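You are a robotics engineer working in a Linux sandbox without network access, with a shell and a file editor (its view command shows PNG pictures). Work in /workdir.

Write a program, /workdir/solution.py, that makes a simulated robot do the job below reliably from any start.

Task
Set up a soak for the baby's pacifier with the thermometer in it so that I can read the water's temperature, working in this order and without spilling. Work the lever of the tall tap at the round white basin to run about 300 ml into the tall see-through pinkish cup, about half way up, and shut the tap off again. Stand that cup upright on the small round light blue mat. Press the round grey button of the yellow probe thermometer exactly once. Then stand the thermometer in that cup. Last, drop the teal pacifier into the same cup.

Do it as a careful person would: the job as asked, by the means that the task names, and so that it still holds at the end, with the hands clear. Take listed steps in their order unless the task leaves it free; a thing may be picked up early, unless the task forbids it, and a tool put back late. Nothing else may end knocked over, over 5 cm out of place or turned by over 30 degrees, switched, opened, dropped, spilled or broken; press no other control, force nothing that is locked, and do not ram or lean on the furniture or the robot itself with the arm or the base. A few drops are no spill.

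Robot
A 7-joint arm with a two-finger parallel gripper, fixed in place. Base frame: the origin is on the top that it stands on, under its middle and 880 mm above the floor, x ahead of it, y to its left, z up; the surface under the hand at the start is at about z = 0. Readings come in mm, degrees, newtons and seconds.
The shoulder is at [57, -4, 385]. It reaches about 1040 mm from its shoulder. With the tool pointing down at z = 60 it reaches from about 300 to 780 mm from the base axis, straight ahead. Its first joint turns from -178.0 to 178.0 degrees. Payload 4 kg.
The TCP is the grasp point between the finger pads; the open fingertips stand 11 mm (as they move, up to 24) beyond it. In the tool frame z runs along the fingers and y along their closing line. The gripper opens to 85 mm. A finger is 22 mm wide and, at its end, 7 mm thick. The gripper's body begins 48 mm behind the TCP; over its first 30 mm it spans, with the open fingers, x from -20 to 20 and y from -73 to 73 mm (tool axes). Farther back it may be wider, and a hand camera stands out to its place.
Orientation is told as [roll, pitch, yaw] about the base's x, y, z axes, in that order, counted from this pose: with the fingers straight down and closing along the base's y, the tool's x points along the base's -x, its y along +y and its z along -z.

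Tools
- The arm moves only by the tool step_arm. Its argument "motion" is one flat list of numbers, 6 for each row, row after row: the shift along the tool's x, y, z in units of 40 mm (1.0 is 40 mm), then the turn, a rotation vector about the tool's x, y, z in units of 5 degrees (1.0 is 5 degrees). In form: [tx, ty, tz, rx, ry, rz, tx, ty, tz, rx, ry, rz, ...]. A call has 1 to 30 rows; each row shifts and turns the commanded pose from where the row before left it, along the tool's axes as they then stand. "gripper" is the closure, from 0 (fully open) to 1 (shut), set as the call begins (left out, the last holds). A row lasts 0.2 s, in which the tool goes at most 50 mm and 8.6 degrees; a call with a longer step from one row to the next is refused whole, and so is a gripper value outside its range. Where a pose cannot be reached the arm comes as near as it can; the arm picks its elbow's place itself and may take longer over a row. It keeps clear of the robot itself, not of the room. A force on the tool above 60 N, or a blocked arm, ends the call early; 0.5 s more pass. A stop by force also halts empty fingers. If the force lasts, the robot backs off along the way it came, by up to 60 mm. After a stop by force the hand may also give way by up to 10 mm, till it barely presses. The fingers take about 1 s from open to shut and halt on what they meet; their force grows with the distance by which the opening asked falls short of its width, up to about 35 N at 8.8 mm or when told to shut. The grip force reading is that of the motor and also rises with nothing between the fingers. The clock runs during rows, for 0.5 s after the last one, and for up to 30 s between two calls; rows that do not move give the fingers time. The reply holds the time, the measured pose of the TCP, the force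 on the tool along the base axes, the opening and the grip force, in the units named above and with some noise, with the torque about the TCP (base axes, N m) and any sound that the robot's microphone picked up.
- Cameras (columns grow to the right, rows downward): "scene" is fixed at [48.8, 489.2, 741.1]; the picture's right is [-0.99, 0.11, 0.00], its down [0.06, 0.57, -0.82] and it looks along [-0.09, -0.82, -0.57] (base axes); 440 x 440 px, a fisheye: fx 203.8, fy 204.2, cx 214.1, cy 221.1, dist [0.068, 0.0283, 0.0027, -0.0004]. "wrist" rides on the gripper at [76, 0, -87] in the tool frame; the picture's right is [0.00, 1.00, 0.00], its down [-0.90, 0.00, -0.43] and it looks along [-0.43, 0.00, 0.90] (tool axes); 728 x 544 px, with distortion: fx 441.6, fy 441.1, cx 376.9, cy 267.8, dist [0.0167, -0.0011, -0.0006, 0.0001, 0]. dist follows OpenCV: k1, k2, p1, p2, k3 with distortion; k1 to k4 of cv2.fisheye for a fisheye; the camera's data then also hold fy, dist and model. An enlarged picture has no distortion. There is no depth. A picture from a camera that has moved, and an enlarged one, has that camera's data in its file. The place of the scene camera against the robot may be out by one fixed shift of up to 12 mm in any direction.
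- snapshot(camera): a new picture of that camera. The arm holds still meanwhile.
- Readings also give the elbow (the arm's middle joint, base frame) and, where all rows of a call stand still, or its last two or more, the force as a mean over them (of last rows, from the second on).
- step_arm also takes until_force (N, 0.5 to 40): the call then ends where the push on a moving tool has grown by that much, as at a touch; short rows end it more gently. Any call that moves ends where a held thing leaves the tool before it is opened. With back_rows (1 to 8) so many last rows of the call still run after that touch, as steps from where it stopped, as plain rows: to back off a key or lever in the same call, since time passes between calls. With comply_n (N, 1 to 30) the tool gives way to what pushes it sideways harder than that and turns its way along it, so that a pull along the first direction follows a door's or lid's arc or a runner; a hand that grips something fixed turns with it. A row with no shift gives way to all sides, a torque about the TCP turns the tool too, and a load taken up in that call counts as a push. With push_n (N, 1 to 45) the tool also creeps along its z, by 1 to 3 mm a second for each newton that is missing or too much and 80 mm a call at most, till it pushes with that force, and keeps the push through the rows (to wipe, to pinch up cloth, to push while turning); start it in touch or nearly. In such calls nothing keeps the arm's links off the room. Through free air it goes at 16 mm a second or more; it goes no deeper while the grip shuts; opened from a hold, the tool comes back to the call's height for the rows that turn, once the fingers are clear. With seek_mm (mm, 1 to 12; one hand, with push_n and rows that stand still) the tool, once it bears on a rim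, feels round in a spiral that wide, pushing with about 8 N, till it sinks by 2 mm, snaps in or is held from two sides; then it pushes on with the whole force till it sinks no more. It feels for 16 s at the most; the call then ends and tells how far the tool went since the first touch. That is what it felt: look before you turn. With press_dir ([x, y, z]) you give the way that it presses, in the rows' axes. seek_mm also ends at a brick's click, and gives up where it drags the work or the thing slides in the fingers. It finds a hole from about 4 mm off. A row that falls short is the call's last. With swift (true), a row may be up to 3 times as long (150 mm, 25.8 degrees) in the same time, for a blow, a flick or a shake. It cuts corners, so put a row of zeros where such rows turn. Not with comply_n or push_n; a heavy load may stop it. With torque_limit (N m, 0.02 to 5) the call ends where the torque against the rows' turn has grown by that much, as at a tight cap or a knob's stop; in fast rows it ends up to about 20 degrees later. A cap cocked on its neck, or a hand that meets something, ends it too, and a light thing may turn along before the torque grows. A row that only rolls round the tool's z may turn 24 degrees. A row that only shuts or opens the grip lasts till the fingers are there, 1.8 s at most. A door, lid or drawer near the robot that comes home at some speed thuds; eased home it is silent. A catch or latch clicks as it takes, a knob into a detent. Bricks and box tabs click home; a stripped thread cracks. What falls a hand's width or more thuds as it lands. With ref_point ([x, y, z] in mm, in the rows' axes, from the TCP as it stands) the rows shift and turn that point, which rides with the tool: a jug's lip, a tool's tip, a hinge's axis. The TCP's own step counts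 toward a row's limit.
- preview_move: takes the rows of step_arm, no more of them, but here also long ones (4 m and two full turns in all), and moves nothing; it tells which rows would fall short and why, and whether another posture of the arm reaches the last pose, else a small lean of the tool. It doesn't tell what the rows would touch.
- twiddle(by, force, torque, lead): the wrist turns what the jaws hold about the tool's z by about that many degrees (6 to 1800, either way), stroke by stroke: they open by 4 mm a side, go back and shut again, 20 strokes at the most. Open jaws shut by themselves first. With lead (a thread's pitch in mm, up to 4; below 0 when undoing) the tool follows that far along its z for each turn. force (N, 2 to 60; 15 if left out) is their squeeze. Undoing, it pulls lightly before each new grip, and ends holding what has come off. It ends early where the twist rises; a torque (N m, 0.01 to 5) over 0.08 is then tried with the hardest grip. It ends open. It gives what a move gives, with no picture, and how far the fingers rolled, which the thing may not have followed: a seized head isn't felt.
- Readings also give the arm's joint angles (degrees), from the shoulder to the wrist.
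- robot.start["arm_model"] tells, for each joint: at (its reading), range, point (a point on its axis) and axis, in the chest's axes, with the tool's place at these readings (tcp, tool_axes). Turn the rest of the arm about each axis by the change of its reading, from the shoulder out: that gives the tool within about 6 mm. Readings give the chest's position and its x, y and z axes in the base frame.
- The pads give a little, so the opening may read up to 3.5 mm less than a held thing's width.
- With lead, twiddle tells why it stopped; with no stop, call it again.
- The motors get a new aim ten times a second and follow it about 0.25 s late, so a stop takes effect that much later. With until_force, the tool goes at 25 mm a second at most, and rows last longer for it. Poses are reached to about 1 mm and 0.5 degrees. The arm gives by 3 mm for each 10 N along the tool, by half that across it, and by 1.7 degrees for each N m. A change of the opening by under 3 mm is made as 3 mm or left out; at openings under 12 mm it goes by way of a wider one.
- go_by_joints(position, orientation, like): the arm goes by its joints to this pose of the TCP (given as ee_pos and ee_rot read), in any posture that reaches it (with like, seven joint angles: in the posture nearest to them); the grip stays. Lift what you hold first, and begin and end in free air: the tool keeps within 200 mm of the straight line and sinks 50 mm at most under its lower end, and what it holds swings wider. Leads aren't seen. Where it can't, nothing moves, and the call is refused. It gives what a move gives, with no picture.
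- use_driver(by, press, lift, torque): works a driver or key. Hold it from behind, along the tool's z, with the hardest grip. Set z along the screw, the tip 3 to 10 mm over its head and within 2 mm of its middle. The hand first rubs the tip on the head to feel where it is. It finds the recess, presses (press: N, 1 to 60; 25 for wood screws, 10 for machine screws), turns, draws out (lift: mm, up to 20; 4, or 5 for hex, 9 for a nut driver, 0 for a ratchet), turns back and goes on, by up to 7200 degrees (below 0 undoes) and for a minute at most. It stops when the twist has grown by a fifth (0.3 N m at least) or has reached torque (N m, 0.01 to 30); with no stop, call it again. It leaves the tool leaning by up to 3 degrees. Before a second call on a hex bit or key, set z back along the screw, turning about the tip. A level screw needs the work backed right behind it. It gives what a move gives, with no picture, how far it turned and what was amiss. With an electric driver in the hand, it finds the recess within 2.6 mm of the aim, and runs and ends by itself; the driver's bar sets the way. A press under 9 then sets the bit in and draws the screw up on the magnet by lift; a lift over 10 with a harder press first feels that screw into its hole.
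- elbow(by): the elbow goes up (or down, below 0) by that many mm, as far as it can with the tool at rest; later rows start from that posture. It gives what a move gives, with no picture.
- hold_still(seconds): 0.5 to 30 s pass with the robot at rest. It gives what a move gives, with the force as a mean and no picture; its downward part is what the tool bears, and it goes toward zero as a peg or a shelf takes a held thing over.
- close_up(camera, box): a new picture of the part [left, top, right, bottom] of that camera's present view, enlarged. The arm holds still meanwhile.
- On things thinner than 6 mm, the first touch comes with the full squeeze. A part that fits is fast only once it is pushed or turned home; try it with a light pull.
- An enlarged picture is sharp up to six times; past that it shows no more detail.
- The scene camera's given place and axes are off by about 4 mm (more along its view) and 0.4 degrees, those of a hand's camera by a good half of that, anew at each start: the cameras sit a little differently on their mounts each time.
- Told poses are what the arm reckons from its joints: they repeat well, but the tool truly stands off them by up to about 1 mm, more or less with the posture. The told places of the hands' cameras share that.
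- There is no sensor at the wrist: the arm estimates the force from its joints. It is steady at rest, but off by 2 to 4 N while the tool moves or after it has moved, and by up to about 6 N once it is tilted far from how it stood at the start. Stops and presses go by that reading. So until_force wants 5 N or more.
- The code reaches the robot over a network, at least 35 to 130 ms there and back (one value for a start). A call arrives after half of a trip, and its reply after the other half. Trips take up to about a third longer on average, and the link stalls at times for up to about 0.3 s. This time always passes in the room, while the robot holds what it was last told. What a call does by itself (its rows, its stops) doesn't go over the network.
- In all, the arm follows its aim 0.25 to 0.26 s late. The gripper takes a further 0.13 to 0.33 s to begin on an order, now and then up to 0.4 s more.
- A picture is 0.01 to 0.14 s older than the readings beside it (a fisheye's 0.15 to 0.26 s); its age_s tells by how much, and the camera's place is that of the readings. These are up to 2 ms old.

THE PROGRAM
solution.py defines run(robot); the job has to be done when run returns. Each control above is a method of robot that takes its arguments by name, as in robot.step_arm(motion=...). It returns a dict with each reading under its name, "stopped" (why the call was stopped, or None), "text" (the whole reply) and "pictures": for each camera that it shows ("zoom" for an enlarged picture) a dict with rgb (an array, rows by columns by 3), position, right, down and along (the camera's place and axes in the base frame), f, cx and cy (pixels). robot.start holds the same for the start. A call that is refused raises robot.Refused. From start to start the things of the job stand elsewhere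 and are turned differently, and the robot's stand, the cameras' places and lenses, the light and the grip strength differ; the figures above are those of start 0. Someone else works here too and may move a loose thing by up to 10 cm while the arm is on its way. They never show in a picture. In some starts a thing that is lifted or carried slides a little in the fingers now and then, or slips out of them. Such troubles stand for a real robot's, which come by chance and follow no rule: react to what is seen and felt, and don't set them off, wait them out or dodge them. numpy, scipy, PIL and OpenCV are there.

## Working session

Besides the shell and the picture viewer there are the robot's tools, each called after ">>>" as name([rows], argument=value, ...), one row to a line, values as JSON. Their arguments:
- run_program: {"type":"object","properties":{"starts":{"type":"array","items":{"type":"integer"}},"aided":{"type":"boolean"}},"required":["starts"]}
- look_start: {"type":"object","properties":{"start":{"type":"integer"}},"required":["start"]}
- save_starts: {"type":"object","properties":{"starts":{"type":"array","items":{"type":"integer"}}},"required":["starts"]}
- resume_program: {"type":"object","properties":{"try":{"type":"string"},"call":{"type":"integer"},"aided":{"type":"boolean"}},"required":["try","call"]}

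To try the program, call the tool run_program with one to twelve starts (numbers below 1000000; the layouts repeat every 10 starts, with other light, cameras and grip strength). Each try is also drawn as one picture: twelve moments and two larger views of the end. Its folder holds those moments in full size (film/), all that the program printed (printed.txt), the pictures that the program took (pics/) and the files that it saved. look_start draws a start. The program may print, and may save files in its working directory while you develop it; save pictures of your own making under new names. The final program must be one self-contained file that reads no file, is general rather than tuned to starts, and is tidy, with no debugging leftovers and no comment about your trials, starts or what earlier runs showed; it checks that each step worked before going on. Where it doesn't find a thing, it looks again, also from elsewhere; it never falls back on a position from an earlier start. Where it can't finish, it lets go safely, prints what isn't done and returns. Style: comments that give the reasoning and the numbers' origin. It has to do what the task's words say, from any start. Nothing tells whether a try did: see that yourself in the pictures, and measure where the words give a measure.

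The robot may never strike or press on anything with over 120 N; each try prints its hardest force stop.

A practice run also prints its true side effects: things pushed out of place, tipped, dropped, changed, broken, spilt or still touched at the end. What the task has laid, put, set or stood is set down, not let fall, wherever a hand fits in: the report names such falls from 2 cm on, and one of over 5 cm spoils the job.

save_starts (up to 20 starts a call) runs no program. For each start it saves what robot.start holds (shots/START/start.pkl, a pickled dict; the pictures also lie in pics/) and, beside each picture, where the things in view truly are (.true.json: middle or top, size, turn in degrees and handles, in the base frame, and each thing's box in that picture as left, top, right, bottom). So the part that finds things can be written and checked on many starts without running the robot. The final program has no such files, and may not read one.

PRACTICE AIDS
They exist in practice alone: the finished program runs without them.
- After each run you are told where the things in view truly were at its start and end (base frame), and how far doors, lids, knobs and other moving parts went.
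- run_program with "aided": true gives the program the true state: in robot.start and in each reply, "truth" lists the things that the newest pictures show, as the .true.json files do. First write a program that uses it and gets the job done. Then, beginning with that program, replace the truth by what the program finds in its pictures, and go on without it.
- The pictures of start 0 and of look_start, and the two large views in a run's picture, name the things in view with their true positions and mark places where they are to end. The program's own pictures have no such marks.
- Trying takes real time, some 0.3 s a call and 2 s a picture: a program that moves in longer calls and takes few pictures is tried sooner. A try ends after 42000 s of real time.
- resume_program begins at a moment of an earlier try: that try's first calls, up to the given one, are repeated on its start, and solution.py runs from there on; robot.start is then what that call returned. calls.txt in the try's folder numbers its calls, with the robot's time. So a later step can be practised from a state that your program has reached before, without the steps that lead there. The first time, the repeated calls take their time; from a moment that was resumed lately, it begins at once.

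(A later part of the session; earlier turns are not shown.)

```bash
cd /workdir; sed -n 230,545p src/f_job.py; cat dev/dbg.py; cat dev/lg.sh dev/ed.py
```

```text
                break
        raise Failed(f"the {self.holding[0]} did not come to stand where it should")

    def put_back(self):
        """Lay what is held where it was taken from."""
        arm, (name, way, _) = self.arm, self.holding
        self.back_out()
        if name == "cup":
            return self.carry_cup(self.seen["cup"].place)
        arm.reach([way], [0], f"put the {name} back", gap=-20, load=NO_LOAD)
        arm.feel(*way[-1])
        self.release([way[0], arm.entry])

    def recover(self):
        """After a failure: put back what is still held, get into free air, and see that the tap is shut."""
        arm = self.arm
        if self.holding:
            name = self.holding[0]
            try:
                arm.grip(0)
                self.check_hold()
                self.put_back()
            except Failed:
                under = self.held_cup()[0] if name == "cup" else arm.position
                self.seen[name] = self.seen[name]._replace(place=at_height(under, self.seen[name].place[2]))
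                if self.holding and self.has_hold(name):  # no way back, so straight down till it bears
                    arm.feel(at_height(arm.position, 20))
                    arm.grip(self.holding[2])
                # Straight up, till the fingers are well above the rim of a cup that stands under them.
                self.way_out = [(at_height(arm.position, max(arm.position[2], 210)), arm.axes)]
            self.holding, arm.load = None, NO_LOAD
            self.note(name, self.seen[name])
        self.back_out()
        self.make_sure_tap_is_shut()

    # ------------------------------------------------------------ the cup

    def held_cup(self):
        """The held cup's foot if it hangs as it was meant to, and the azimuth of the grip."""
        grip, axes = cup_grip(np.zeros(3), 0)
        turned = self.arm.axes @ axes.T
        return self.arm.position - turned @ grip, azimuth_of(turned[:, 0])

    def carry_cup(self, goal):
        """Carry the held cup, upright, to stand at `goal`; or as near to that as the basin's rim allows."""
        arm, basin = self.arm, self.room.basin
        stand, near = basin.beside(goal, 2), basin.beside(goal, 16)
        ways, costs = ways_to_carry(*self.held_cup(), near, self.room)
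        *way, (low, axes) = arm.choose(ways, costs, "carry the cup")
        if way:
            arm.glide(way, speed=150)
            self.check_hold()
        self.way_out = way[-1:]
        # The pinch may turn the cup toward the fingers' line, and they then close further. For each
        # mm that they are under 12 apart, its foot has swung about 4 mm ahead.
        low = low - 4 * np.clip(12 - arm.opening, 0, 5) * heading(self.held_cup()[1])
        if arm.feel(low, axes, force=8):
            raise Failed("the cup met something on its way down")
        inward = stand - near
        if inward.any() and arm.feel(low + inward, speed=10):  # the rim is nearer than it looked
            inward = at_height(arm.position - low, 0) - 4 * heading(azimuth_of(inward))
            arm.move(low + inward)
        self.set_down((low + inward - 25 * UP, axes))
        self.note("cup", Sighting(near + inward, 1.0))
        self.release([lifted((arm.position, axes), 75)])

    def move_cup(self, goal):
        arm = self.arm
        self.take("cup", ways_to_cup, 38)
        if "thermometer" not in self.seen:  # it stands in the cup and goes along
            self.room.forget("thermometer")
        foot, up = self.seen["cup"].place, lifted((arm.position, arm.axes), 25)
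        self.way_out = [up, (up[0] + self.room.basin.beside(foot, 16) - foot, up[1])]
        self.back_out(speed=60)
        self.check_hold()
        self.carry_cup(goal)

    def cup_under_spout(self):
        """See that the cup stands where the stream falls, well clear of its wall."""
        goal = at_height(self.room.basin.to_base(SPOUT), BASIN_FLOOR)
        for _ in range(4):
            if "cup" in self.seen and not self.room.basin.holds(self.seen["cup"].place):
                self.move_cup(goal)
            elif level_distance(self.locate("cup").place, goal) < 15:
                return self.seen["cup"].place
            else:
                self.move_cup(goal)
        raise Failed("the cup does not stay under the spout")

    def mat_under_cup(self):
        """The mat if it shows under or beside the cup, else None. From above the cup hides it."""
        foot = self.locate("cup").place
        mat = find_mat_under(self.view, foot)
        for side in (30, -30):
            if mat.score < 0.55:
                mat = find_mat_under(self.arm.look_at(foot + 40 * UP, 380, 45, azimuth_of(foot) + side), foot)
        return self.note("mat", mat) if mat.score >= 0.55 else None

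    def off_mat(self):
        """How far the cup is from its best place on the mat."""
        cup, mat = self.seen["cup"].place, self.seen["mat"].place
        return min(level_distance(cup, mat), 2 + level_distance(cup, self.room.basin.beside(mat, 0)))

    def cup_on_mat(self, within):
        """See that the cup stands `within` so much of the mat's middle."""
        for _ in range(4):
            mat = None if self.room.basin.holds(self.seen["cup"].place) else self.mat_under_cup()
            if mat and self.off_mat() < within:
                return
            self.move_cup((mat or self.locate("mat")).place)
        raise Failed("the cup does not stay on the mat")

    def cup_still_on_mat(self):
        """The cup's foot, by a fresh look."""
        foot = self.locate("cup").place
        if self.off_mat() > STILL_ON_MAT:
            raise Failed("the cup has left the mat")
        return foot

    # ------------------------------------------------------------ the tap

    def see_lever(self, widest):
        """The lever as a picture from here shows it, or None if that is more open than `widest`."""
        lever = find_lever(self.arm.look(), self.room.basin)
        return lever if lever.score > 0.5 and lever.angle < widest else None

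    def work_lever(self, seconds):
        """Take the lever, hold it open for some seconds (if any), and press it shut."""
        arm, basin = self.arm, self.room.basin
        ways, costs = ways_to_lever(self.lever or Sighting(basin.to_base(LEVER_PIVOT), 0.0), basin)
        chosen = arm.reach(ways, costs, "the lever", opening=42, ignore=("lever",))
        self.way_out = [arm.entry]
        if self.tap_open:
            arm.grip(70)  # wide enough to catch a lever that was left open
        else:  # its angle reads up to 3 degrees off, but by the same from the same pose
            self.lever = self.see_lever(4.5)
            if self.lever is None:
                raise Failed("the lever was not seen shut")
        before, grip = ways_to_lever(self.lever, basin)[0][chosen]
        arm.move(*before)
        self.way_out = [before, arm.entry]
        if arm.feel(*grip, force=10):
            raise Failed("the fingers met something on their way to the lever")
        self.tap_open, angle = True, TAP_ANGLE if seconds else 0.0
        arm.grip(6)

        def poses(first, last, rows):
            return lever_poses(grip, self.lever.place, basin, np.linspace(first, last, rows + 1))

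        try:
            if not 8 < arm.opening < 16:
                raise Failed(f"the fingers closed to {arm.opening:.0f} mm, so not on the lever")
            if seconds and not arm.follow(poses(0, angle, 3)[1:], start=grip):
                arm.take(self.robot.hold_still(seconds=max(seconds - TAP_RAMP, 0.5)))
        finally:
            # Aiming 2.5 degrees past upright takes up the give of the arm and the pads.
            shutting = poses(angle, -2.5, 4)
            arm.follow(shutting[1:], start=shutting[0])
            arm.grip(42)
        arm.move(*self.way_out.pop(0))
        # A lever that has been pressed home a second time need only look shut within that error.
        self.tap_open = self.see_lever(self.lever.angle + 1.5 if seconds else 4.5) is None
        self.back_out()

    def make_sure_tap_is_shut(self):
        for _ in range(2):
            if self.tap_open:
                self.work_lever(0)
        if self.tap_open:
            raise Failed("the tap may not be shut")

    def water_in_cup(self):
        level, score = water_level(self.view, self.seen["cup"].place)
        return water_volume(level) if score > 0.4 else 0.0

    def fill_cup(self):
        """The hand cannot watch the cup from the lever, so the water is run in timed parts and measured."""
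        self.cup_under_spout()
        volume, flow = self.water_in_cup(), None
        for _ in range(6):
            missing = WANTED_ML - volume
            if missing < CLOSE_ENOUGH_ML:
                print(f"The cup holds about {volume:.0f} ml.")
                return
            # Till the flow has been measured, go for half, so that twice the usual flow does no harm.
            seconds = np.clip(missing / flow if flow else missing / 2 / USUAL_FLOW, TAP_RAMP + 0.5, 25)
            self.work_lever(float(seconds))
            self.make_sure_tap_is_shut()
            self.cup_under_spout()
            before, volume = volume, self.water_in_cup()
            if volume < before + 10:
                raise Failed("no water was seen to have run into the cup")
            flow = (volume - before) / seconds
        raise Failed(f"the cup holds only about {volume:.0f} ml")

    def stand_cup(self, again):
        # A cup that has slipped in the basin may have lost water.
        if again and self.room.basin.holds(self.locate("cup").place):
            if self.water_in_cup() < WANTED_ML - 2 * CLOSE_ENOUGH_ML:
                self.fill_cup()
        self.cup_on_mat(ON_MAT)

    # ------------------------------------------------------------ thermometer and pacifier

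    def press_button(self):
        """Press till it clicks or lights up, harder each time it does neither, and never again after that."""
        arm = self.arm
        for force in (10, 20, 35):
            if self.pressed:
                break
            above, touch = self.come_over("thermometer", ways_to_button, 52)[-2:]
            was_lit = display_is_lit(self.view, self.seen["thermometer"])
            arm.grip(0)
            arm.move(*lifted(touch, 8), speed=80)
            # Rows of 1 mm through the button's 2 mm of travel and the arm's give, then up in the same call.
            depth = int(4 + 0.3 * force)
            heights = list(range(7, -depth - 1, -1)) + [-depth + 6 * k for k in (1, 2, 3, 4)]
            arm.follow([lifted(touch, height) for height in heights], until_force=force, back_rows=4)
            self.pressed = any(line.startswith("heard") and "click" in line
                               for line in arm.reply["text"].splitlines())
            arm.move(*above)
            arm.grip(52)
            view = arm.look()
            thermometer = self.spot("thermometer", view) or self.seen["thermometer"]
            self.pressed |= bool(display_is_lit(view, thermometer) != was_lit)
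            self.back_out()
        if not self.pressed:
            raise Failed("the button neither clicked nor lit the display")

    def lower_thermometer(self):
        """Take the thermometer, lower it into the cup tip first, and let it lean on the rim."""
        arm = self.arm
        held = self.take("thermometer", ways_to_thermometer, 52)
        first, first_pose = arm.look(), (arm.position + arm.axes @ held[0], arm.axes @ held[1])
        self.back_out()
        self.check_hold()
        foot = self.cup_still_on_mat()

        def as_held_now(held):  # it may have slid in the fingers since
            self.check_hold()
            (middle, axes), score = fit_held_thermometer(
                first, first_pose, arm.look(), (arm.position + arm.axes @ held[0], arm.axes @ held[1]))
            if score < 0.5:
                raise Failed("the thermometer sits askew in the fingers")
            return arm.axes.T @ (middle - arm.position), arm.axes.T @ axes

        held = as_held_now(held)
        chosen = arm.reach(*ways_into_cup(foot, held), "the cup", opening=52, load=NO_LOAD)
        for leg in range(3):
            held = as_held_now(held)
            way = ways_into_cup(foot, held)[0][chosen]
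            self.way_out = way[:leg][::-1] + [arm.entry]
            touched = arm.feel(*way[leg], force=7)
            if touched and np.linalg.norm(arm.position - way[2][0]) > 12:
                raise Failed("the thermometer met something on its way into the cup")
        self.check_hold()
        self.room.set("thermometer", arm.position + (held[0] + THERMOMETER_POINTS @ held[1].T) @ arm.axes.T)
        self.release([way[3], lifted(way[3], 40)])

    def stand_thermometer(self, again):
        if again:
            self.cup_on_mat(STILL_ON_MAT)
        if not (again and self.thermometer_in_cup() is not None):
            self.lower_thermometer()
            if self.thermometer_in_cup() is None:
                raise Failed("the thermometer is not seen standing in the cup")

    def lower_pacifier(self):
        """Take the pacifier by its teat and let it go just inside the rim, beside the thermometer."""
        arm, body = self.arm, self.thermometer_in_cup()
        if body is None:
            raise Failed("the thermometer is no longer seen in the cup")
        away = azimuth_of(self.seen["cup"].place - body.mean(axis=0))
        # The fingertips stay above the shield, unless a miss suggests that it lies on its side.
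        lowest = 3.0 if self.misses % 2 else 13.0
        held = self.take("pacifier", lambda pacifier: ways_to_pacifier(pacifier, lowest), 32)
        self.way_out.insert(0, lifted((arm.position, arm.axes), 8))
        self.back_out()
        self.check_hold()
        ways, costs = ways_to_drop(self.cup_still_on_mat(), away, held)
        above, drop = ways[arm.reach(ways, costs, "the cup", opening=32, load=NO_LOAD)]
        self.way_out = [above, arm.entry]
        arm.feel(*drop, force=7)
        self.check_hold()
        self.release(self.way_out)

    def drop_pacifier(self, again):
        if again:
            self.cup_on_mat(STILL_ON_MAT)
        if not (again and self.pacifier_in_cup()):
            self.lower_pacifier()
            if not self.pacifier_in_cup():
                raise Failed("the pacifier is not seen in the cup")


def run(robot):
    job = Job(robot)
    steps = [("look over the counter", lambda again: job.survey()),
             ("run 300 ml into the cup", lambda again: job.fill_cup()),
             ("stand the cup on the mat", job.stand_cup),
             ("press the thermometer's button", lambda again: job.press_button()),
             ("stand the thermometer in the cup", job.stand_thermometer),
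             ("drop the pacifier into the cup", job.drop_pacifier)]
    troubles = 0
    while steps and troubles <= ATTEMPTS:
        try:
            if troubles:
                job.recover()
            if troubles == ATTEMPTS:
                break
            steps[0][1](troubles > 0)
            steps, troubles = steps[1:], 0
        except (Failed, robot.Refused) as trouble:
            print(f"Trying to {steps[0][0]}: {trouble}.")
            troubles += 1
    print("Not done: " + "; ".join(what for what, _ in steps) + "." if steps else "All done.")


# ================= DEBUG (dev only) =================
import time as _time, traceback as _tb
_LOG = open("log.txt", "w")
_T0 = _time.time()
_STATE = {"t": 0.0, "truth": {}, "n": 0}
np.set_printoptions(precision=1, suppress=True, linewidth=200)
def _log(*a):
    print(f"[{_STATE['n']:3d} {_STATE['t']:6.1f}]", *a, file=_LOG, flush=True)

class _Proxy:
    def __init__(self, robot):
        self._r = robot; self.start = robot.start; self.Refused = robot.Refused
    def __getattr__(self, name):
        fn = getattr(self._r, name)
        def call(**kw):
            try:
                r = fn(**kw)
            except self._r.Refused as e:
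                _log("  REFUSED", name, str(e)[:200]); raise
            _STATE["n"] += 1
            if "time_s" in r: _STATE["t"] = r["time_s"]
            if name != "snapshot":
                extra = [l for l in r["text"].splitlines() if l.startswith("heard")]
                opts = {k: v for k, v in kw.items() if k not in ("motion", "position", "orientation", "like")}
                _log("  ", name[:4], len(kw.get("motion", [])) // 6 or "", opts or "", "p", np.array(r["ee_pos"]), "w", r["width"], "F", np.array(r["ft_force"]),
                     ("q " + str(np.round(r["joint angles"]).astype(int))) if name == "go_by_joints" else "", r["stopped"] or "", *extra)
            else:
                _log("   snap")
                if r.get("truth"): _STATE["truth"] = r["truth"]
            return r
        return call

def _fmt(v):
    if isinstance(v, Sighting): return f"S({np.array(v.place)}, {v.score:.2f}, {v.angle:.1f})"
    if isinstance(v, Basin): return f"Basin({v.origin[:2]}, {v.azimuth:.1f})"
    if isinstance(v, np.ndarray): return str(v) if v.size <= 9 and v.ndim == 1 else f"arr{v.shape}" + (str(np.median(v, axis=0)) if v.ndim == 2 and len(v) > 3 else "")
    if isinstance(v, (tuple, list)): return "(" + ", ".join(_fmt(x) for x in v[:4]) + (", ..." if len(v) > 4 else "") + ")"
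    if isinstance(v, (float, np.floating)): return f"{v:.2f}"
    if isinstance(v, (str, int, bool, np.integer, np.bool_)) or v is None: return str(v)
    return type(v).__name__

def _wrap(fn, name, enter=False, skip=0):
    def inner(*a, **k):
        if enter: _log(">", name, _fmt(a[skip:]))
        t = _time.process_time()
        try:
            r = fn(*a, **k)
        except Failed as e:
            _log("<", name, "FAILED", e); raise
        if r is not None or not enter: _log("<", name, _fmt(r), f"cpu {_time.process_time()-t:.1f}" if _time.process_time()-t > 2 else "")
        return r
    return inner

for _n in ("find_drain", "find_mat_under", "find_basin", "fit_basin", "find_lever", "camera_shift", "water_level", "display_is_lit", "fit_held_thermometer"):
    globals()[_n] = _wrap(globals()[_n], _n)
for _n in list(THINGS):
    THINGS[_n] = THINGS[_n]._replace(find=_wrap(THINGS[_n].find, "find_" + _n))
for _n, _f in list(vars(Job).items()):
    if callable(_f) and _n not in ("__init__", "note", "spot", "held_cup", "has_hold", "check_hold", "back_out", "look_closely"):
        setattr(Job, _n, _wrap(_f, _n, True, 1))
_reach = Arm.reach
def _reach2(self, ways, costs, purpose, gap=3.0, **check):
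    t = _time.process_time()
    try:
        n = _reach(self, ways, costs, purpose, gap, **check)
    except Failed as e:
        _log("< reach FAILED", e); raise
    _log("< reach", purpose, "way", n, "of", len(ways), "cost", round(float(costs[n]), 1), "gap", np.round(self.gaps(self.joints[None], **check)), f"cpu {_time.process_time()-t:.1f}")
    return n
Arm.reach = _reach2
_run = run
def run(robot):
    try:
        _run(_Proxy(robot))
    except Exception:
        _log(_tb.format_exc()); raise
    finally:
        _log("real", round(_time.time() - _T0))
#!/bin/bash
# usage: lg.sh run from to
awk -v a=$2 -v b=$3 '{n=substr($0,2,3)+0; if(n>=a && n<=b) print}' /workdir/runs/*$1/log.txt | sed -e 's/stopped in row \([0-9]*\): the force on the tool changed.*lies on[^h]*.*/TOUCH r\1/' -e "s/{'gripper': \(...\)[0-9]*}/g\1/" -e 's/  */ /g' | cut -c1-170
A,B,C,D,E,F=['/workdir/src/'+n+'.py' for n in ('a_base','b_arm','c_view','d_find','e_grips','f_job')]
def sub(f,a,b,n=1):
    s=open(f).read(); assert s.count(a)==n,(f,a,s.count(a)); open(f,'w').write(s.replace(a,b))
def between(f,a,b,new):
    s=open(f).read(); i=s.index(a); j=s.index(b,i) if b else len(s); open(f,'w').write(s[:i]+new+s[j:])
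```

```bash
cd /workdir; grep -n "FAILED\|reach\b" runs/024_start132/log.txt | tail -30 | cut -c1-200; echo; grep -n "FAILED\|reach\b" runs/024_start136/log.txt | tail -30| cut -c1-200; echo;  grep -n "FAILED\|reach\b" runs/024_start137/log.txt | tail -30| cut -c1-200; cat dev/off.py; cat dev/m10.py dev/n1.py
```

```text
458:[206  431.1] < reach look at [ 323. -572.   66.] way 0 of 90 cost 0.0 gap [60.] cpu 0.3
469:[208  434.8] < reach look at [ 323. -572.  104.] way 0 of 90 cost 0.0 gap [60.] cpu 0.7
478:[212  439.4] < reach look at [ 196. -213.   14.] way 12 of 90 cost 16.7 gap [60.] cpu 0.5
484:[214  442.2] < reach look at [ 196. -213.    7.] way 12 of 90 cost 16.7 gap [60.] cpu 0.7
495:[224  459.8] < reach FAILED the arm has no clear way to the thermometer
496:[224  459.8] < reach FAILED the arm has no clear way to the thermometer
497:[224  459.8] < come_over FAILED the arm has no clear way to the thermometer
498:[224  459.8] < take FAILED the arm has no clear way to the thermometer
499:[224  459.8] < lower_thermometer FAILED the arm has no clear way to the thermometer
500:[224  459.8] < stand_thermometer FAILED the arm has no clear way to the thermometer
509:[226  466.2] < reach look at [ 323. -572.   66.] way 0 of 90 cost 0.0 gap [60.] cpu 0.5
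520:[228  469.9] < reach look at [ 323. -571.  104.] way 0 of 90 cost 0.0 gap [60.] cpu 0.7
529:[232  474.5] < reach look at [ 196. -213.   14.] way 12 of 90 cost 16.7 gap [60.] cpu 0.5
535:[234  477.3] < reach look at [ 196. -213.    7.] way 12 of 90 cost 16.7 gap [60.] cpu 0.8
546:[244  493.2] < reach FAILED the arm has no clear way to the thermometer
547:[244  493.2] < reach FAILED the arm has no clear way to the thermometer
548:[244  493.2] < come_over FAILED the arm has no clear way to the thermometer
549:[244  493.2] < take FAILED the arm has no clear way to the thermometer
550:[244  493.2] < lower_thermometer FAILED the arm has no clear way to the thermometer
551:[244  493.2] < stand_thermometer FAILED the arm has no clear way to the thermometer
560:[246  499.5] < reach look at [ 323. -571.   66.] way 0 of 90 cost 0.0 gap [60.] cpu 0.5
571:[248  503.2] < reach look at [ 322. -571.  104.] way 0 of 90 cost 0.0 gap [60.] cpu 0.7
580:[252  508.0] < reach look at [ 196. -213.   14.] way 12 of 90 cost 16.7 gap [60.] cpu 0.5
586:[254  510.9] < reach look at [ 196. -214.    7.] way 12 of 90 cost 16.7 gap [60.] cpu 0.8
597:[264  525.5] < reach FAILED the arm has no clear way to the thermometer
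598:[264  525.5] < reach FAILED the arm has no clear way to the thermometer
599:[264  525.5] < come_over FAILED the arm has no clear way to the thermometer
600:[264  525.5] < take FAILED the arm has no clear way to the thermometer
601:[264  525.5] < lower_thermometer FAILED the arm has no clear way to the thermometer
602:[264  525.5] < stand_thermometer FAILED the arm has no clear way to the thermometer

516:[234  470.0] < take FAILED the fingers met something on their way to the pacifier
517:[234  470.0] < lower_pacifier FAILED the fingers met something on their way to the pacifier
518:[234  470.0] < drop_pacifier FAILED the fingers met something on their way to the pacifier
530:[239  477.6] < reach look at [502. -71.  66.] way 12 of 90 cost 16.7 gap [60.] cpu 0.6
538:[243  488.6] < reach look at [502. -71.  44.] way 36 of 90 cost 5.0 gap [33.] cpu 0.9
547:[245  494.5] < reach look at [502. -71. 104.] way 36 of 90 cost 5.0 gap [60.] cpu 0.7
556:[249  499.6] < reach look at [502. -71. 104.] way 36 of 90 cost 5.0 gap [60.] cpu 0.8
567:[254  507.2] < reach look at [617. -85.  15.] way 36 of 90 cost 5.0 gap [35.] cpu 0.6
575:[259  519.0] < reach the pacifier way 1222 of 2520 cost 4.9 gap [19.] cpu 3.1
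581:[262  522.3] < take FAILED the fingers met something on their way to the pacifier
582:[262  522.3] < lower_pacifier FAILED the fingers met something on their way to the pacifier
583:[262  522.3] < drop_pacifier FAILED the fingers met something on their way to the pacifier
595:[267  529.9] < reach look at [502. -71.  66.] way 12 of 90 cost 16.7 gap [60.] cpu 0.5
603:[271  540.7] < reach look at [503. -71.  44.] way 36 of 90 cost 5.0 gap [33.] cpu 0.9
612:[273  546.6] < reach look at [503. -71. 104.] way 36 of 90 cost 5.0 gap [60.] cpu 0.7
621:[277  551.7] < reach look at [503. -71. 104.] way 36 of 90 cost 5.0 gap [60.] cpu 0.7
632:[282  559.1] < reach look at [617. -86.  15.] way 36 of 90 cost 5.0 gap [35.] cpu 0.7
640:[287  570.3] < reach the pacifier way 1222 of 2520 cost 4.9 gap [21.] cpu 2.5
646:[290  573.6] < take FAILED the fingers met something on their way to the pacifier
647:[290  573.6] < lower_pacifier FAILED the fingers met something on their way to the pacifier
648:[290  573.6] < drop_pacifier FAILED the fingers met something on their way to the pacifier
660:[295  581.6] < reach look at [503. -71.  66.] way 12 of 90 cost 16.7 gap [60.] cpu 0.5
668:[299  592.5] < reach look at [503. -72.  44.] way 36 of 90 cost 5.0 gap [33.] cpu 0.9
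677:[301  598.3] < reach look at [503. -72. 104.] way 36 of 90 cost 5.0 gap [60.] cpu 0.5
686:[305  603.1] < reach look at [503. -72. 104.] way 36 of 90 cost 5.0 gap [60.] cpu 0.4
697:[310  610.4] < reach look at [617. -86.  15.] way 36 of 90 cost 5.0 gap [33.] cpu 0.7
705:[315  621.3] < reach the pacifier way 1222 of 2520 cost 4.9 gap [22.] cpu 2.7
711:[318  624.6] < take FAILED the fingers met something on their way to the pacifier
712:[318  624.6] < lower_pacifier FAILED the fingers met something on their way to the pacifier
713:[318  624.6] < drop_pacifier FAILED the fingers met something on their way to the pacifier

508:[226  468.8] < reach look at [598. 340.  66.] way 0 of 90 cost 0.0 gap [60.] cpu 0.8
519:[228  472.7] < reach look at [599. 340. 104.] way 0 of 90 cost 0.0 gap [60.] cpu 0.7
528:[232  477.6] < reach look at [599. 340. 104.] way 0 of 90 cost 0.0 gap [60.] cpu 0.7
538:[236  481.7] < reach look at [768. 247.  15.] way 1 of 90 cost 10.0 gap [60.] cpu 0.4
544:[238  483.8] < reach look at [768. 247.  26.] way 0 of 90 cost 0.0 gap [60.] cpu 0.8
557:[250  508.2] < reach FAILED the arm did not get to [757. 244.  81.] (out of reach)
558:[250  508.2] < come_over FAILED the arm did not get to [757. 244.  81.] (out of reach)
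559:[250  508.2] < take FAILED the arm did not get to [757. 244.  81.] (out of reach)
560:[250  508.2] < lower_pacifier FAILED the arm did not get to [757. 244.  81.] (out of reach)
561:[250  508.2] < drop_pacifier FAILED the arm did not get to [757. 244.  81.] (out of reach)
571:[253  517.0] < reach look at [599. 340.  66.] way 0 of 90 cost 0.0 gap [60.] cpu 0.9
582:[255  521.0] < reach look at [598. 340. 104.] way 0 of 90 cost 0.0 gap [60.] cpu 0.8
591:[259  525.9] < reach look at [598. 340. 104.] way 0 of 90 cost 0.0 gap [60.] cpu 0.7
601:[263  530.0] < reach look at [768. 247.  15.] way 1 of 90 cost 10.0 gap [60.] cpu 0.4
607:[265  531.9] < reach look at [768. 248.  26.] way 0 of 90 cost 0.0 gap [60.] cpu 0.5
620:[277  557.8] < reach FAILED the arm did not get to [757. 245.  81.] (out of reach)
621:[277  557.8] < come_over FAILED the arm did not get to [757. 245.  81.] (out of reach)
622:[277  557.8] < take FAILED the arm did not get to [757. 245.  81.] (out of reach)
623:[277  557.8] < lower_pacifier FAILED the arm did not get to [757. 245.  81.] (out of reach)
624:[277  557.8] < drop_pacifier FAILED the arm did not get to [757. 245.  81.] (out of reach)
634:[280  565.9] < reach look at [598. 340.  66.] way 0 of 90 cost 0.0 gap [60.] cpu 0.7
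645:[282  569.5] < reach look at [598. 340. 104.] way 0 of 90 cost 0.0 gap [60.] cpu 0.5
654:[286  574.3] < reach look at [598. 340. 104.] way 0 of 90 cost 0.0 gap [60.] cpu 0.6
664:[290  578.4] < reach look at [768. 248.  15.] way 1 of 90 cost 10.0 gap [60.] cpu 0.3
670:[292  580.7] < reach look at [768. 247.  26.] way 0 of 90 cost 0.0 gap [60.] cpu 0.9
683:[304  606.3] < reach FAILED the arm did not get to [757. 245.  81.] (out of reach)
684:[304  606.3] < come_over FAILED the arm did not get to [757. 245.  81.] (out of reach)
685:[304  606.3] < take FAILED the arm did not get to [757. 245.  81.] (out of reach)
686:[304  606.3] < lower_pacifier FAILED the arm did not get to [757. 245.  81.] (out of reach)
687:[304  606.3] < drop_pacifier FAILED the arm did not get to [757. 245.  81.] (out of reach)
import glob,os,pickle,json,time,sys
for _f in sorted(glob.glob('/workdir/src/[a-x]_*.py')): exec(compile(open(_f).read(),_f,'exec'))
np.set_printoptions(precision=1,suppress=True,linewidth=160)
class FakeArm:
    camera_shift=np.zeros(3)
    def __init__(s,d,w=85.):
        C=np.column_stack([d['right'],d['down'],d['along']])
        CAMR=np.array([[0,1,0],[-.9021,0,-.4316],[-.4316,0,.9021]]).T
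        s.axes=C@CAMR.T; s.position=np.array(d['position'])-s.axes@CAMERA_AT; s.opening=w
def mk(d,w=85.):
    v=View(d,FakeArm(d,w)); v.rgb=d['rgb']; return v
def loadv(f,w=85.):
    d=json.load(open(f[:-4]+'.json')); d['rgb']=cv2.imread(f)[...,::-1].copy(); return mk(d,w)
def start(i): return pickle.load(open(f'/workdir/shots/{i}/start.pkl','rb'))
def tile(ims,cols,out='/tmp/m.png',s=1.):
    ims=[cv2.resize(i,None,fx=s,fy=s,interpolation=cv2.INTER_AREA) for i in ims]
    while len(ims)%cols: ims.append(ims[0]*0)
    cv2.imwrite(out,np.vstack([np.hstack(ims[i:i+cols]) for i in range(0,len(ims),cols)]))
def g8(x,lo,hi): return cv2.cvtColor(np.uint8(np.clip(np.nan_to_num((x-lo)/(hi-lo)),0,1)*255),cv2.COLOR_GRAY2BGR)
def dots(im,uv,col=(0,0,255),r=1):
    for p in np.reshape(uv,(-1,2)):
        if np.all(np.abs(p)<5000): cv2.circle(im,(int(round(p[0]*16)),int(round(p[1]*16))),int(r*16),col,-1,cv2.LINE_AA,4)
LAY={0:(0,0),1:(0,100),2:(-45,0),3:(45,50),4:(0,0),5:(45,0),6:(0,100),7:(45,0),8:(0,100),9:(0,0)}
def true_basin(i):
    a,s=LAY[i%10]; p=turn(UP,a)@[900-s,-230,0]; return Basin(p[0],p[1],a)
class FR:
    Refused=RuntimeError
    def __init__(s,i): s.start=start(i)
class A0: camera_shift=np.zeros(3)
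CAL=[True]
def data(run):
    i,pics=pickle.load(open(glob.glob(f'/workdir/runs/{run}/data.pkl')[0],'rb')); out={}
    for tag,d,p,ax,w,truth in pics:
        d['rgb']=cv2.imdecode(d['rgb'],1); a=A0(); a.position,a.axes,a.opening=p,ax,w
        
        v=View(d,a); v.arm=a; v.rgb=d['rgb']; v.truth={t['name']:t for t in truth or []}; out.setdefault(tag,[]).append(v)
    if CAL[0]:
        vs=out['survey']+out['basin']+out['scanB'][:1]; sh=camera_shift(vs,vs[-1].arm)[0]
        for v in sum(out.values(),[]): v.eye=v.eye+v.arm.axes@sh
    return i,out
def bgr(v): return v.rgb[...,::-1].copy()
RUNS=['014_start%d'%k for k in (10,1,2,3,14,5,6,17,8,9)]
TT=pickle.load(open('/workdir/dev/T.pkl','rb'))
def crop(v,im,P,half,out=240):
    u,w=v.project(np.array(P,float)); h=half*441/np.linalg.norm(v.eye-P)
    M=np.array([[out/2/h,0,out/2-u*out/2/h],[0,out/2/h,out/2-w*out/2/h]]); return cv2.warpAffine(im,M,(out,out),flags=cv2.INTER_CUBIC)
sys.path.insert(0,'/workdir/dev'); from pic import pics
import re
def runview(run,call):
    d=glob.glob(f'/workdir/runs/*{run}')[0]; w=85.; sh=np.zeros(3)
    for l in open(d+'/log.txt'):
        if not l.startswith('[') or int(l[1:4])>call: continue
        m=re.search(r' w ([\d.]+) F',l)
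        if m: w=float(m.group(1))
        m=re.search(r'camera_shift \(\[(.*?)\]',l)
        if m: sh=np.array(m.group(1).split(),float)
    f=pics(run)[call]; j=json.load(open(f[:-4]+'.json')); j['rgb']=cv2.imread(f)[...,::-1].copy()
    a=FakeArm(j,w); a.camera_shift=sh; v=View(j,a); v.arm=a
    v.rgb=cv2.undistort(j['rgb'],v.lens,np.array(j['dist'])); return v
def runlog(run): return open(glob.glob(f'/workdir/runs/*{run}/log.txt')[0]).read().splitlines()
def runroom(run):
    L=runlog(run); end=[int(l[1:4]) for l in L if '> fill_cup' in l][0]
    m=[re.search(r'Basin\(\[(.*?)\], (.*?)\)',l) for l in L if 'fit_basin' in l][-1]
    b=Basin(*map(float,m.group(1).split()),float(m.group(2)))
    cs=[c for c in pics(run) if c<=end][-15:]
    room=Room(); room.set_basin(b); V=[runview(run,c) for c in cs]
    for k in range(3):
        vs=V[5*k:5*k+5]; room.add_edges(edge_points([vs[i] for i in (0,1,3,2,4)]))
    room.floor=0; return room,V
def topmap(room,extra=(),s=1.3):
    im=np.full((int(800*s),int(1000*s),3),255,np.uint8)
    def px(P): L=room.basin.from_base(P); return np.c_[(L[:,0]+800)*s,(400-L[:,1])*s]
    for p,u in zip(room.edges,px(room.edges)):
        c=cv2.applyColorMap(np.uint8([[min(p[2],250)]]),cv2.COLORMAP_JET)[0,0]; cv2.circle(im,(int(u[0]),int(u[1])),3,[int(x) for x in c],-1)
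    dots(im,px(room.basin.to_base(BASIN_R*ROUND)),(0,0,0),1)
    for P in extra: dots(im,px(np.array(P)),(255,0,255),1.5)
    return im
exec(open('/workdir/dev/off.py').read())
run='019_start113'
room,V=runroom(run)
vs=[runview(run,c) for c in (181,183,185,187,189)]
room.add_edges(edge_points([vs[i] for i in (0,1,3,2,4)]))
job=Job(FR(3)); arm=job.arm; arm.room=job.room=room; arm.joints=np.array([7,27,1,118,0,-4,-1.]); b=true_basin(3)
pa=job.note('pacifier',Sighting(np.array([767.5,72.1,26]),1,82))
ways,costs=ways_to_pacifier(pa,13); ck=dict(opening=32,ignore=('pacifier','counter'))
opts=list(itertools.product(range(-180, 180, 10), range(-20, 46, 5), (0, 10, -10, 20, -20)))
R=arm.rank(*arm.postures_for(ways,arm.shortlist(ways,costs,**ck)),ways,costs,**ck)
seen=set()
for k,q in R:
    if k in seen: continue
    seen.add(k); P,_=arm.trace(q[None],[ways[k]]); C,r=arm.model.spheres(P[0],arm.hand(opening=32)); L=b.from_base(C)
    tg=min((box_distance(L,((-322.5,-208,0),(-247.5,-133,110)))-r).min(),(box_distance(L,((-312,-208,0),(-258,-70,170)))-r).min())
    print(k,opts[k],'c%.1f g%.0f true%.0f'%(costs[k],arm.gaps(P[0],**ck).min(),tg),P[0,:,3].round())
    L2=room.basin.from_base(C); sh=box_distance(L2,SHELVES)-r; print('     shelf %.0f (sphere %d of %d, at %s) wall %.0f'%(sh.min(),sh.min(0).argmin(),len(r),L2.reshape(-1,3)[sh.argmin()].round(),(L2[...,1]-WALL_Y-r).min()),{n:round(float((t.query(C)[0]-r).min())) for n,t in room.clouds.items() if n in('clutter','tap','lever')})
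    if len(seen)>17: break
exec(open('/workdir/dev/off.py').read())
for run,lay,pl,ang in (('021_start124',4,(377.9,-59.2,7),273.7),('021_start128',8,(425.8,-1.3,7),351.9)):
    room,V=runroom(run)
    job=Job(FR(lay)); arm=job.arm; arm.room=job.room=room; arm.joints=np.array([7,27,1,118,0,-4,-1.])
    th=job.note('thermometer',Sighting(np.array(pl),1,ang))
    e=room.edges[level_distance(room.edges,th.place)<130]; print(((e-at_height(th.place,0))@turn(UP,ang)).round())
    ways,costs=ways_to_thermometer(th); ck=dict(opening=52,ignore=('thermometer','counter'))
    q,idx=arm.postures_for(ways,list(range(len(ways))))
    P,done=arm.trace(q,[ways[i] for i in idx])
    for k,p,d in list(zip(idx,P,done))[::5]:
        C,r=arm.model.spheres(p,arm.hand(opening=52))
        print(k,d,{n:round(float((t.query(C)[0]-r).min())) for n,t in room.clouds.items()})
```

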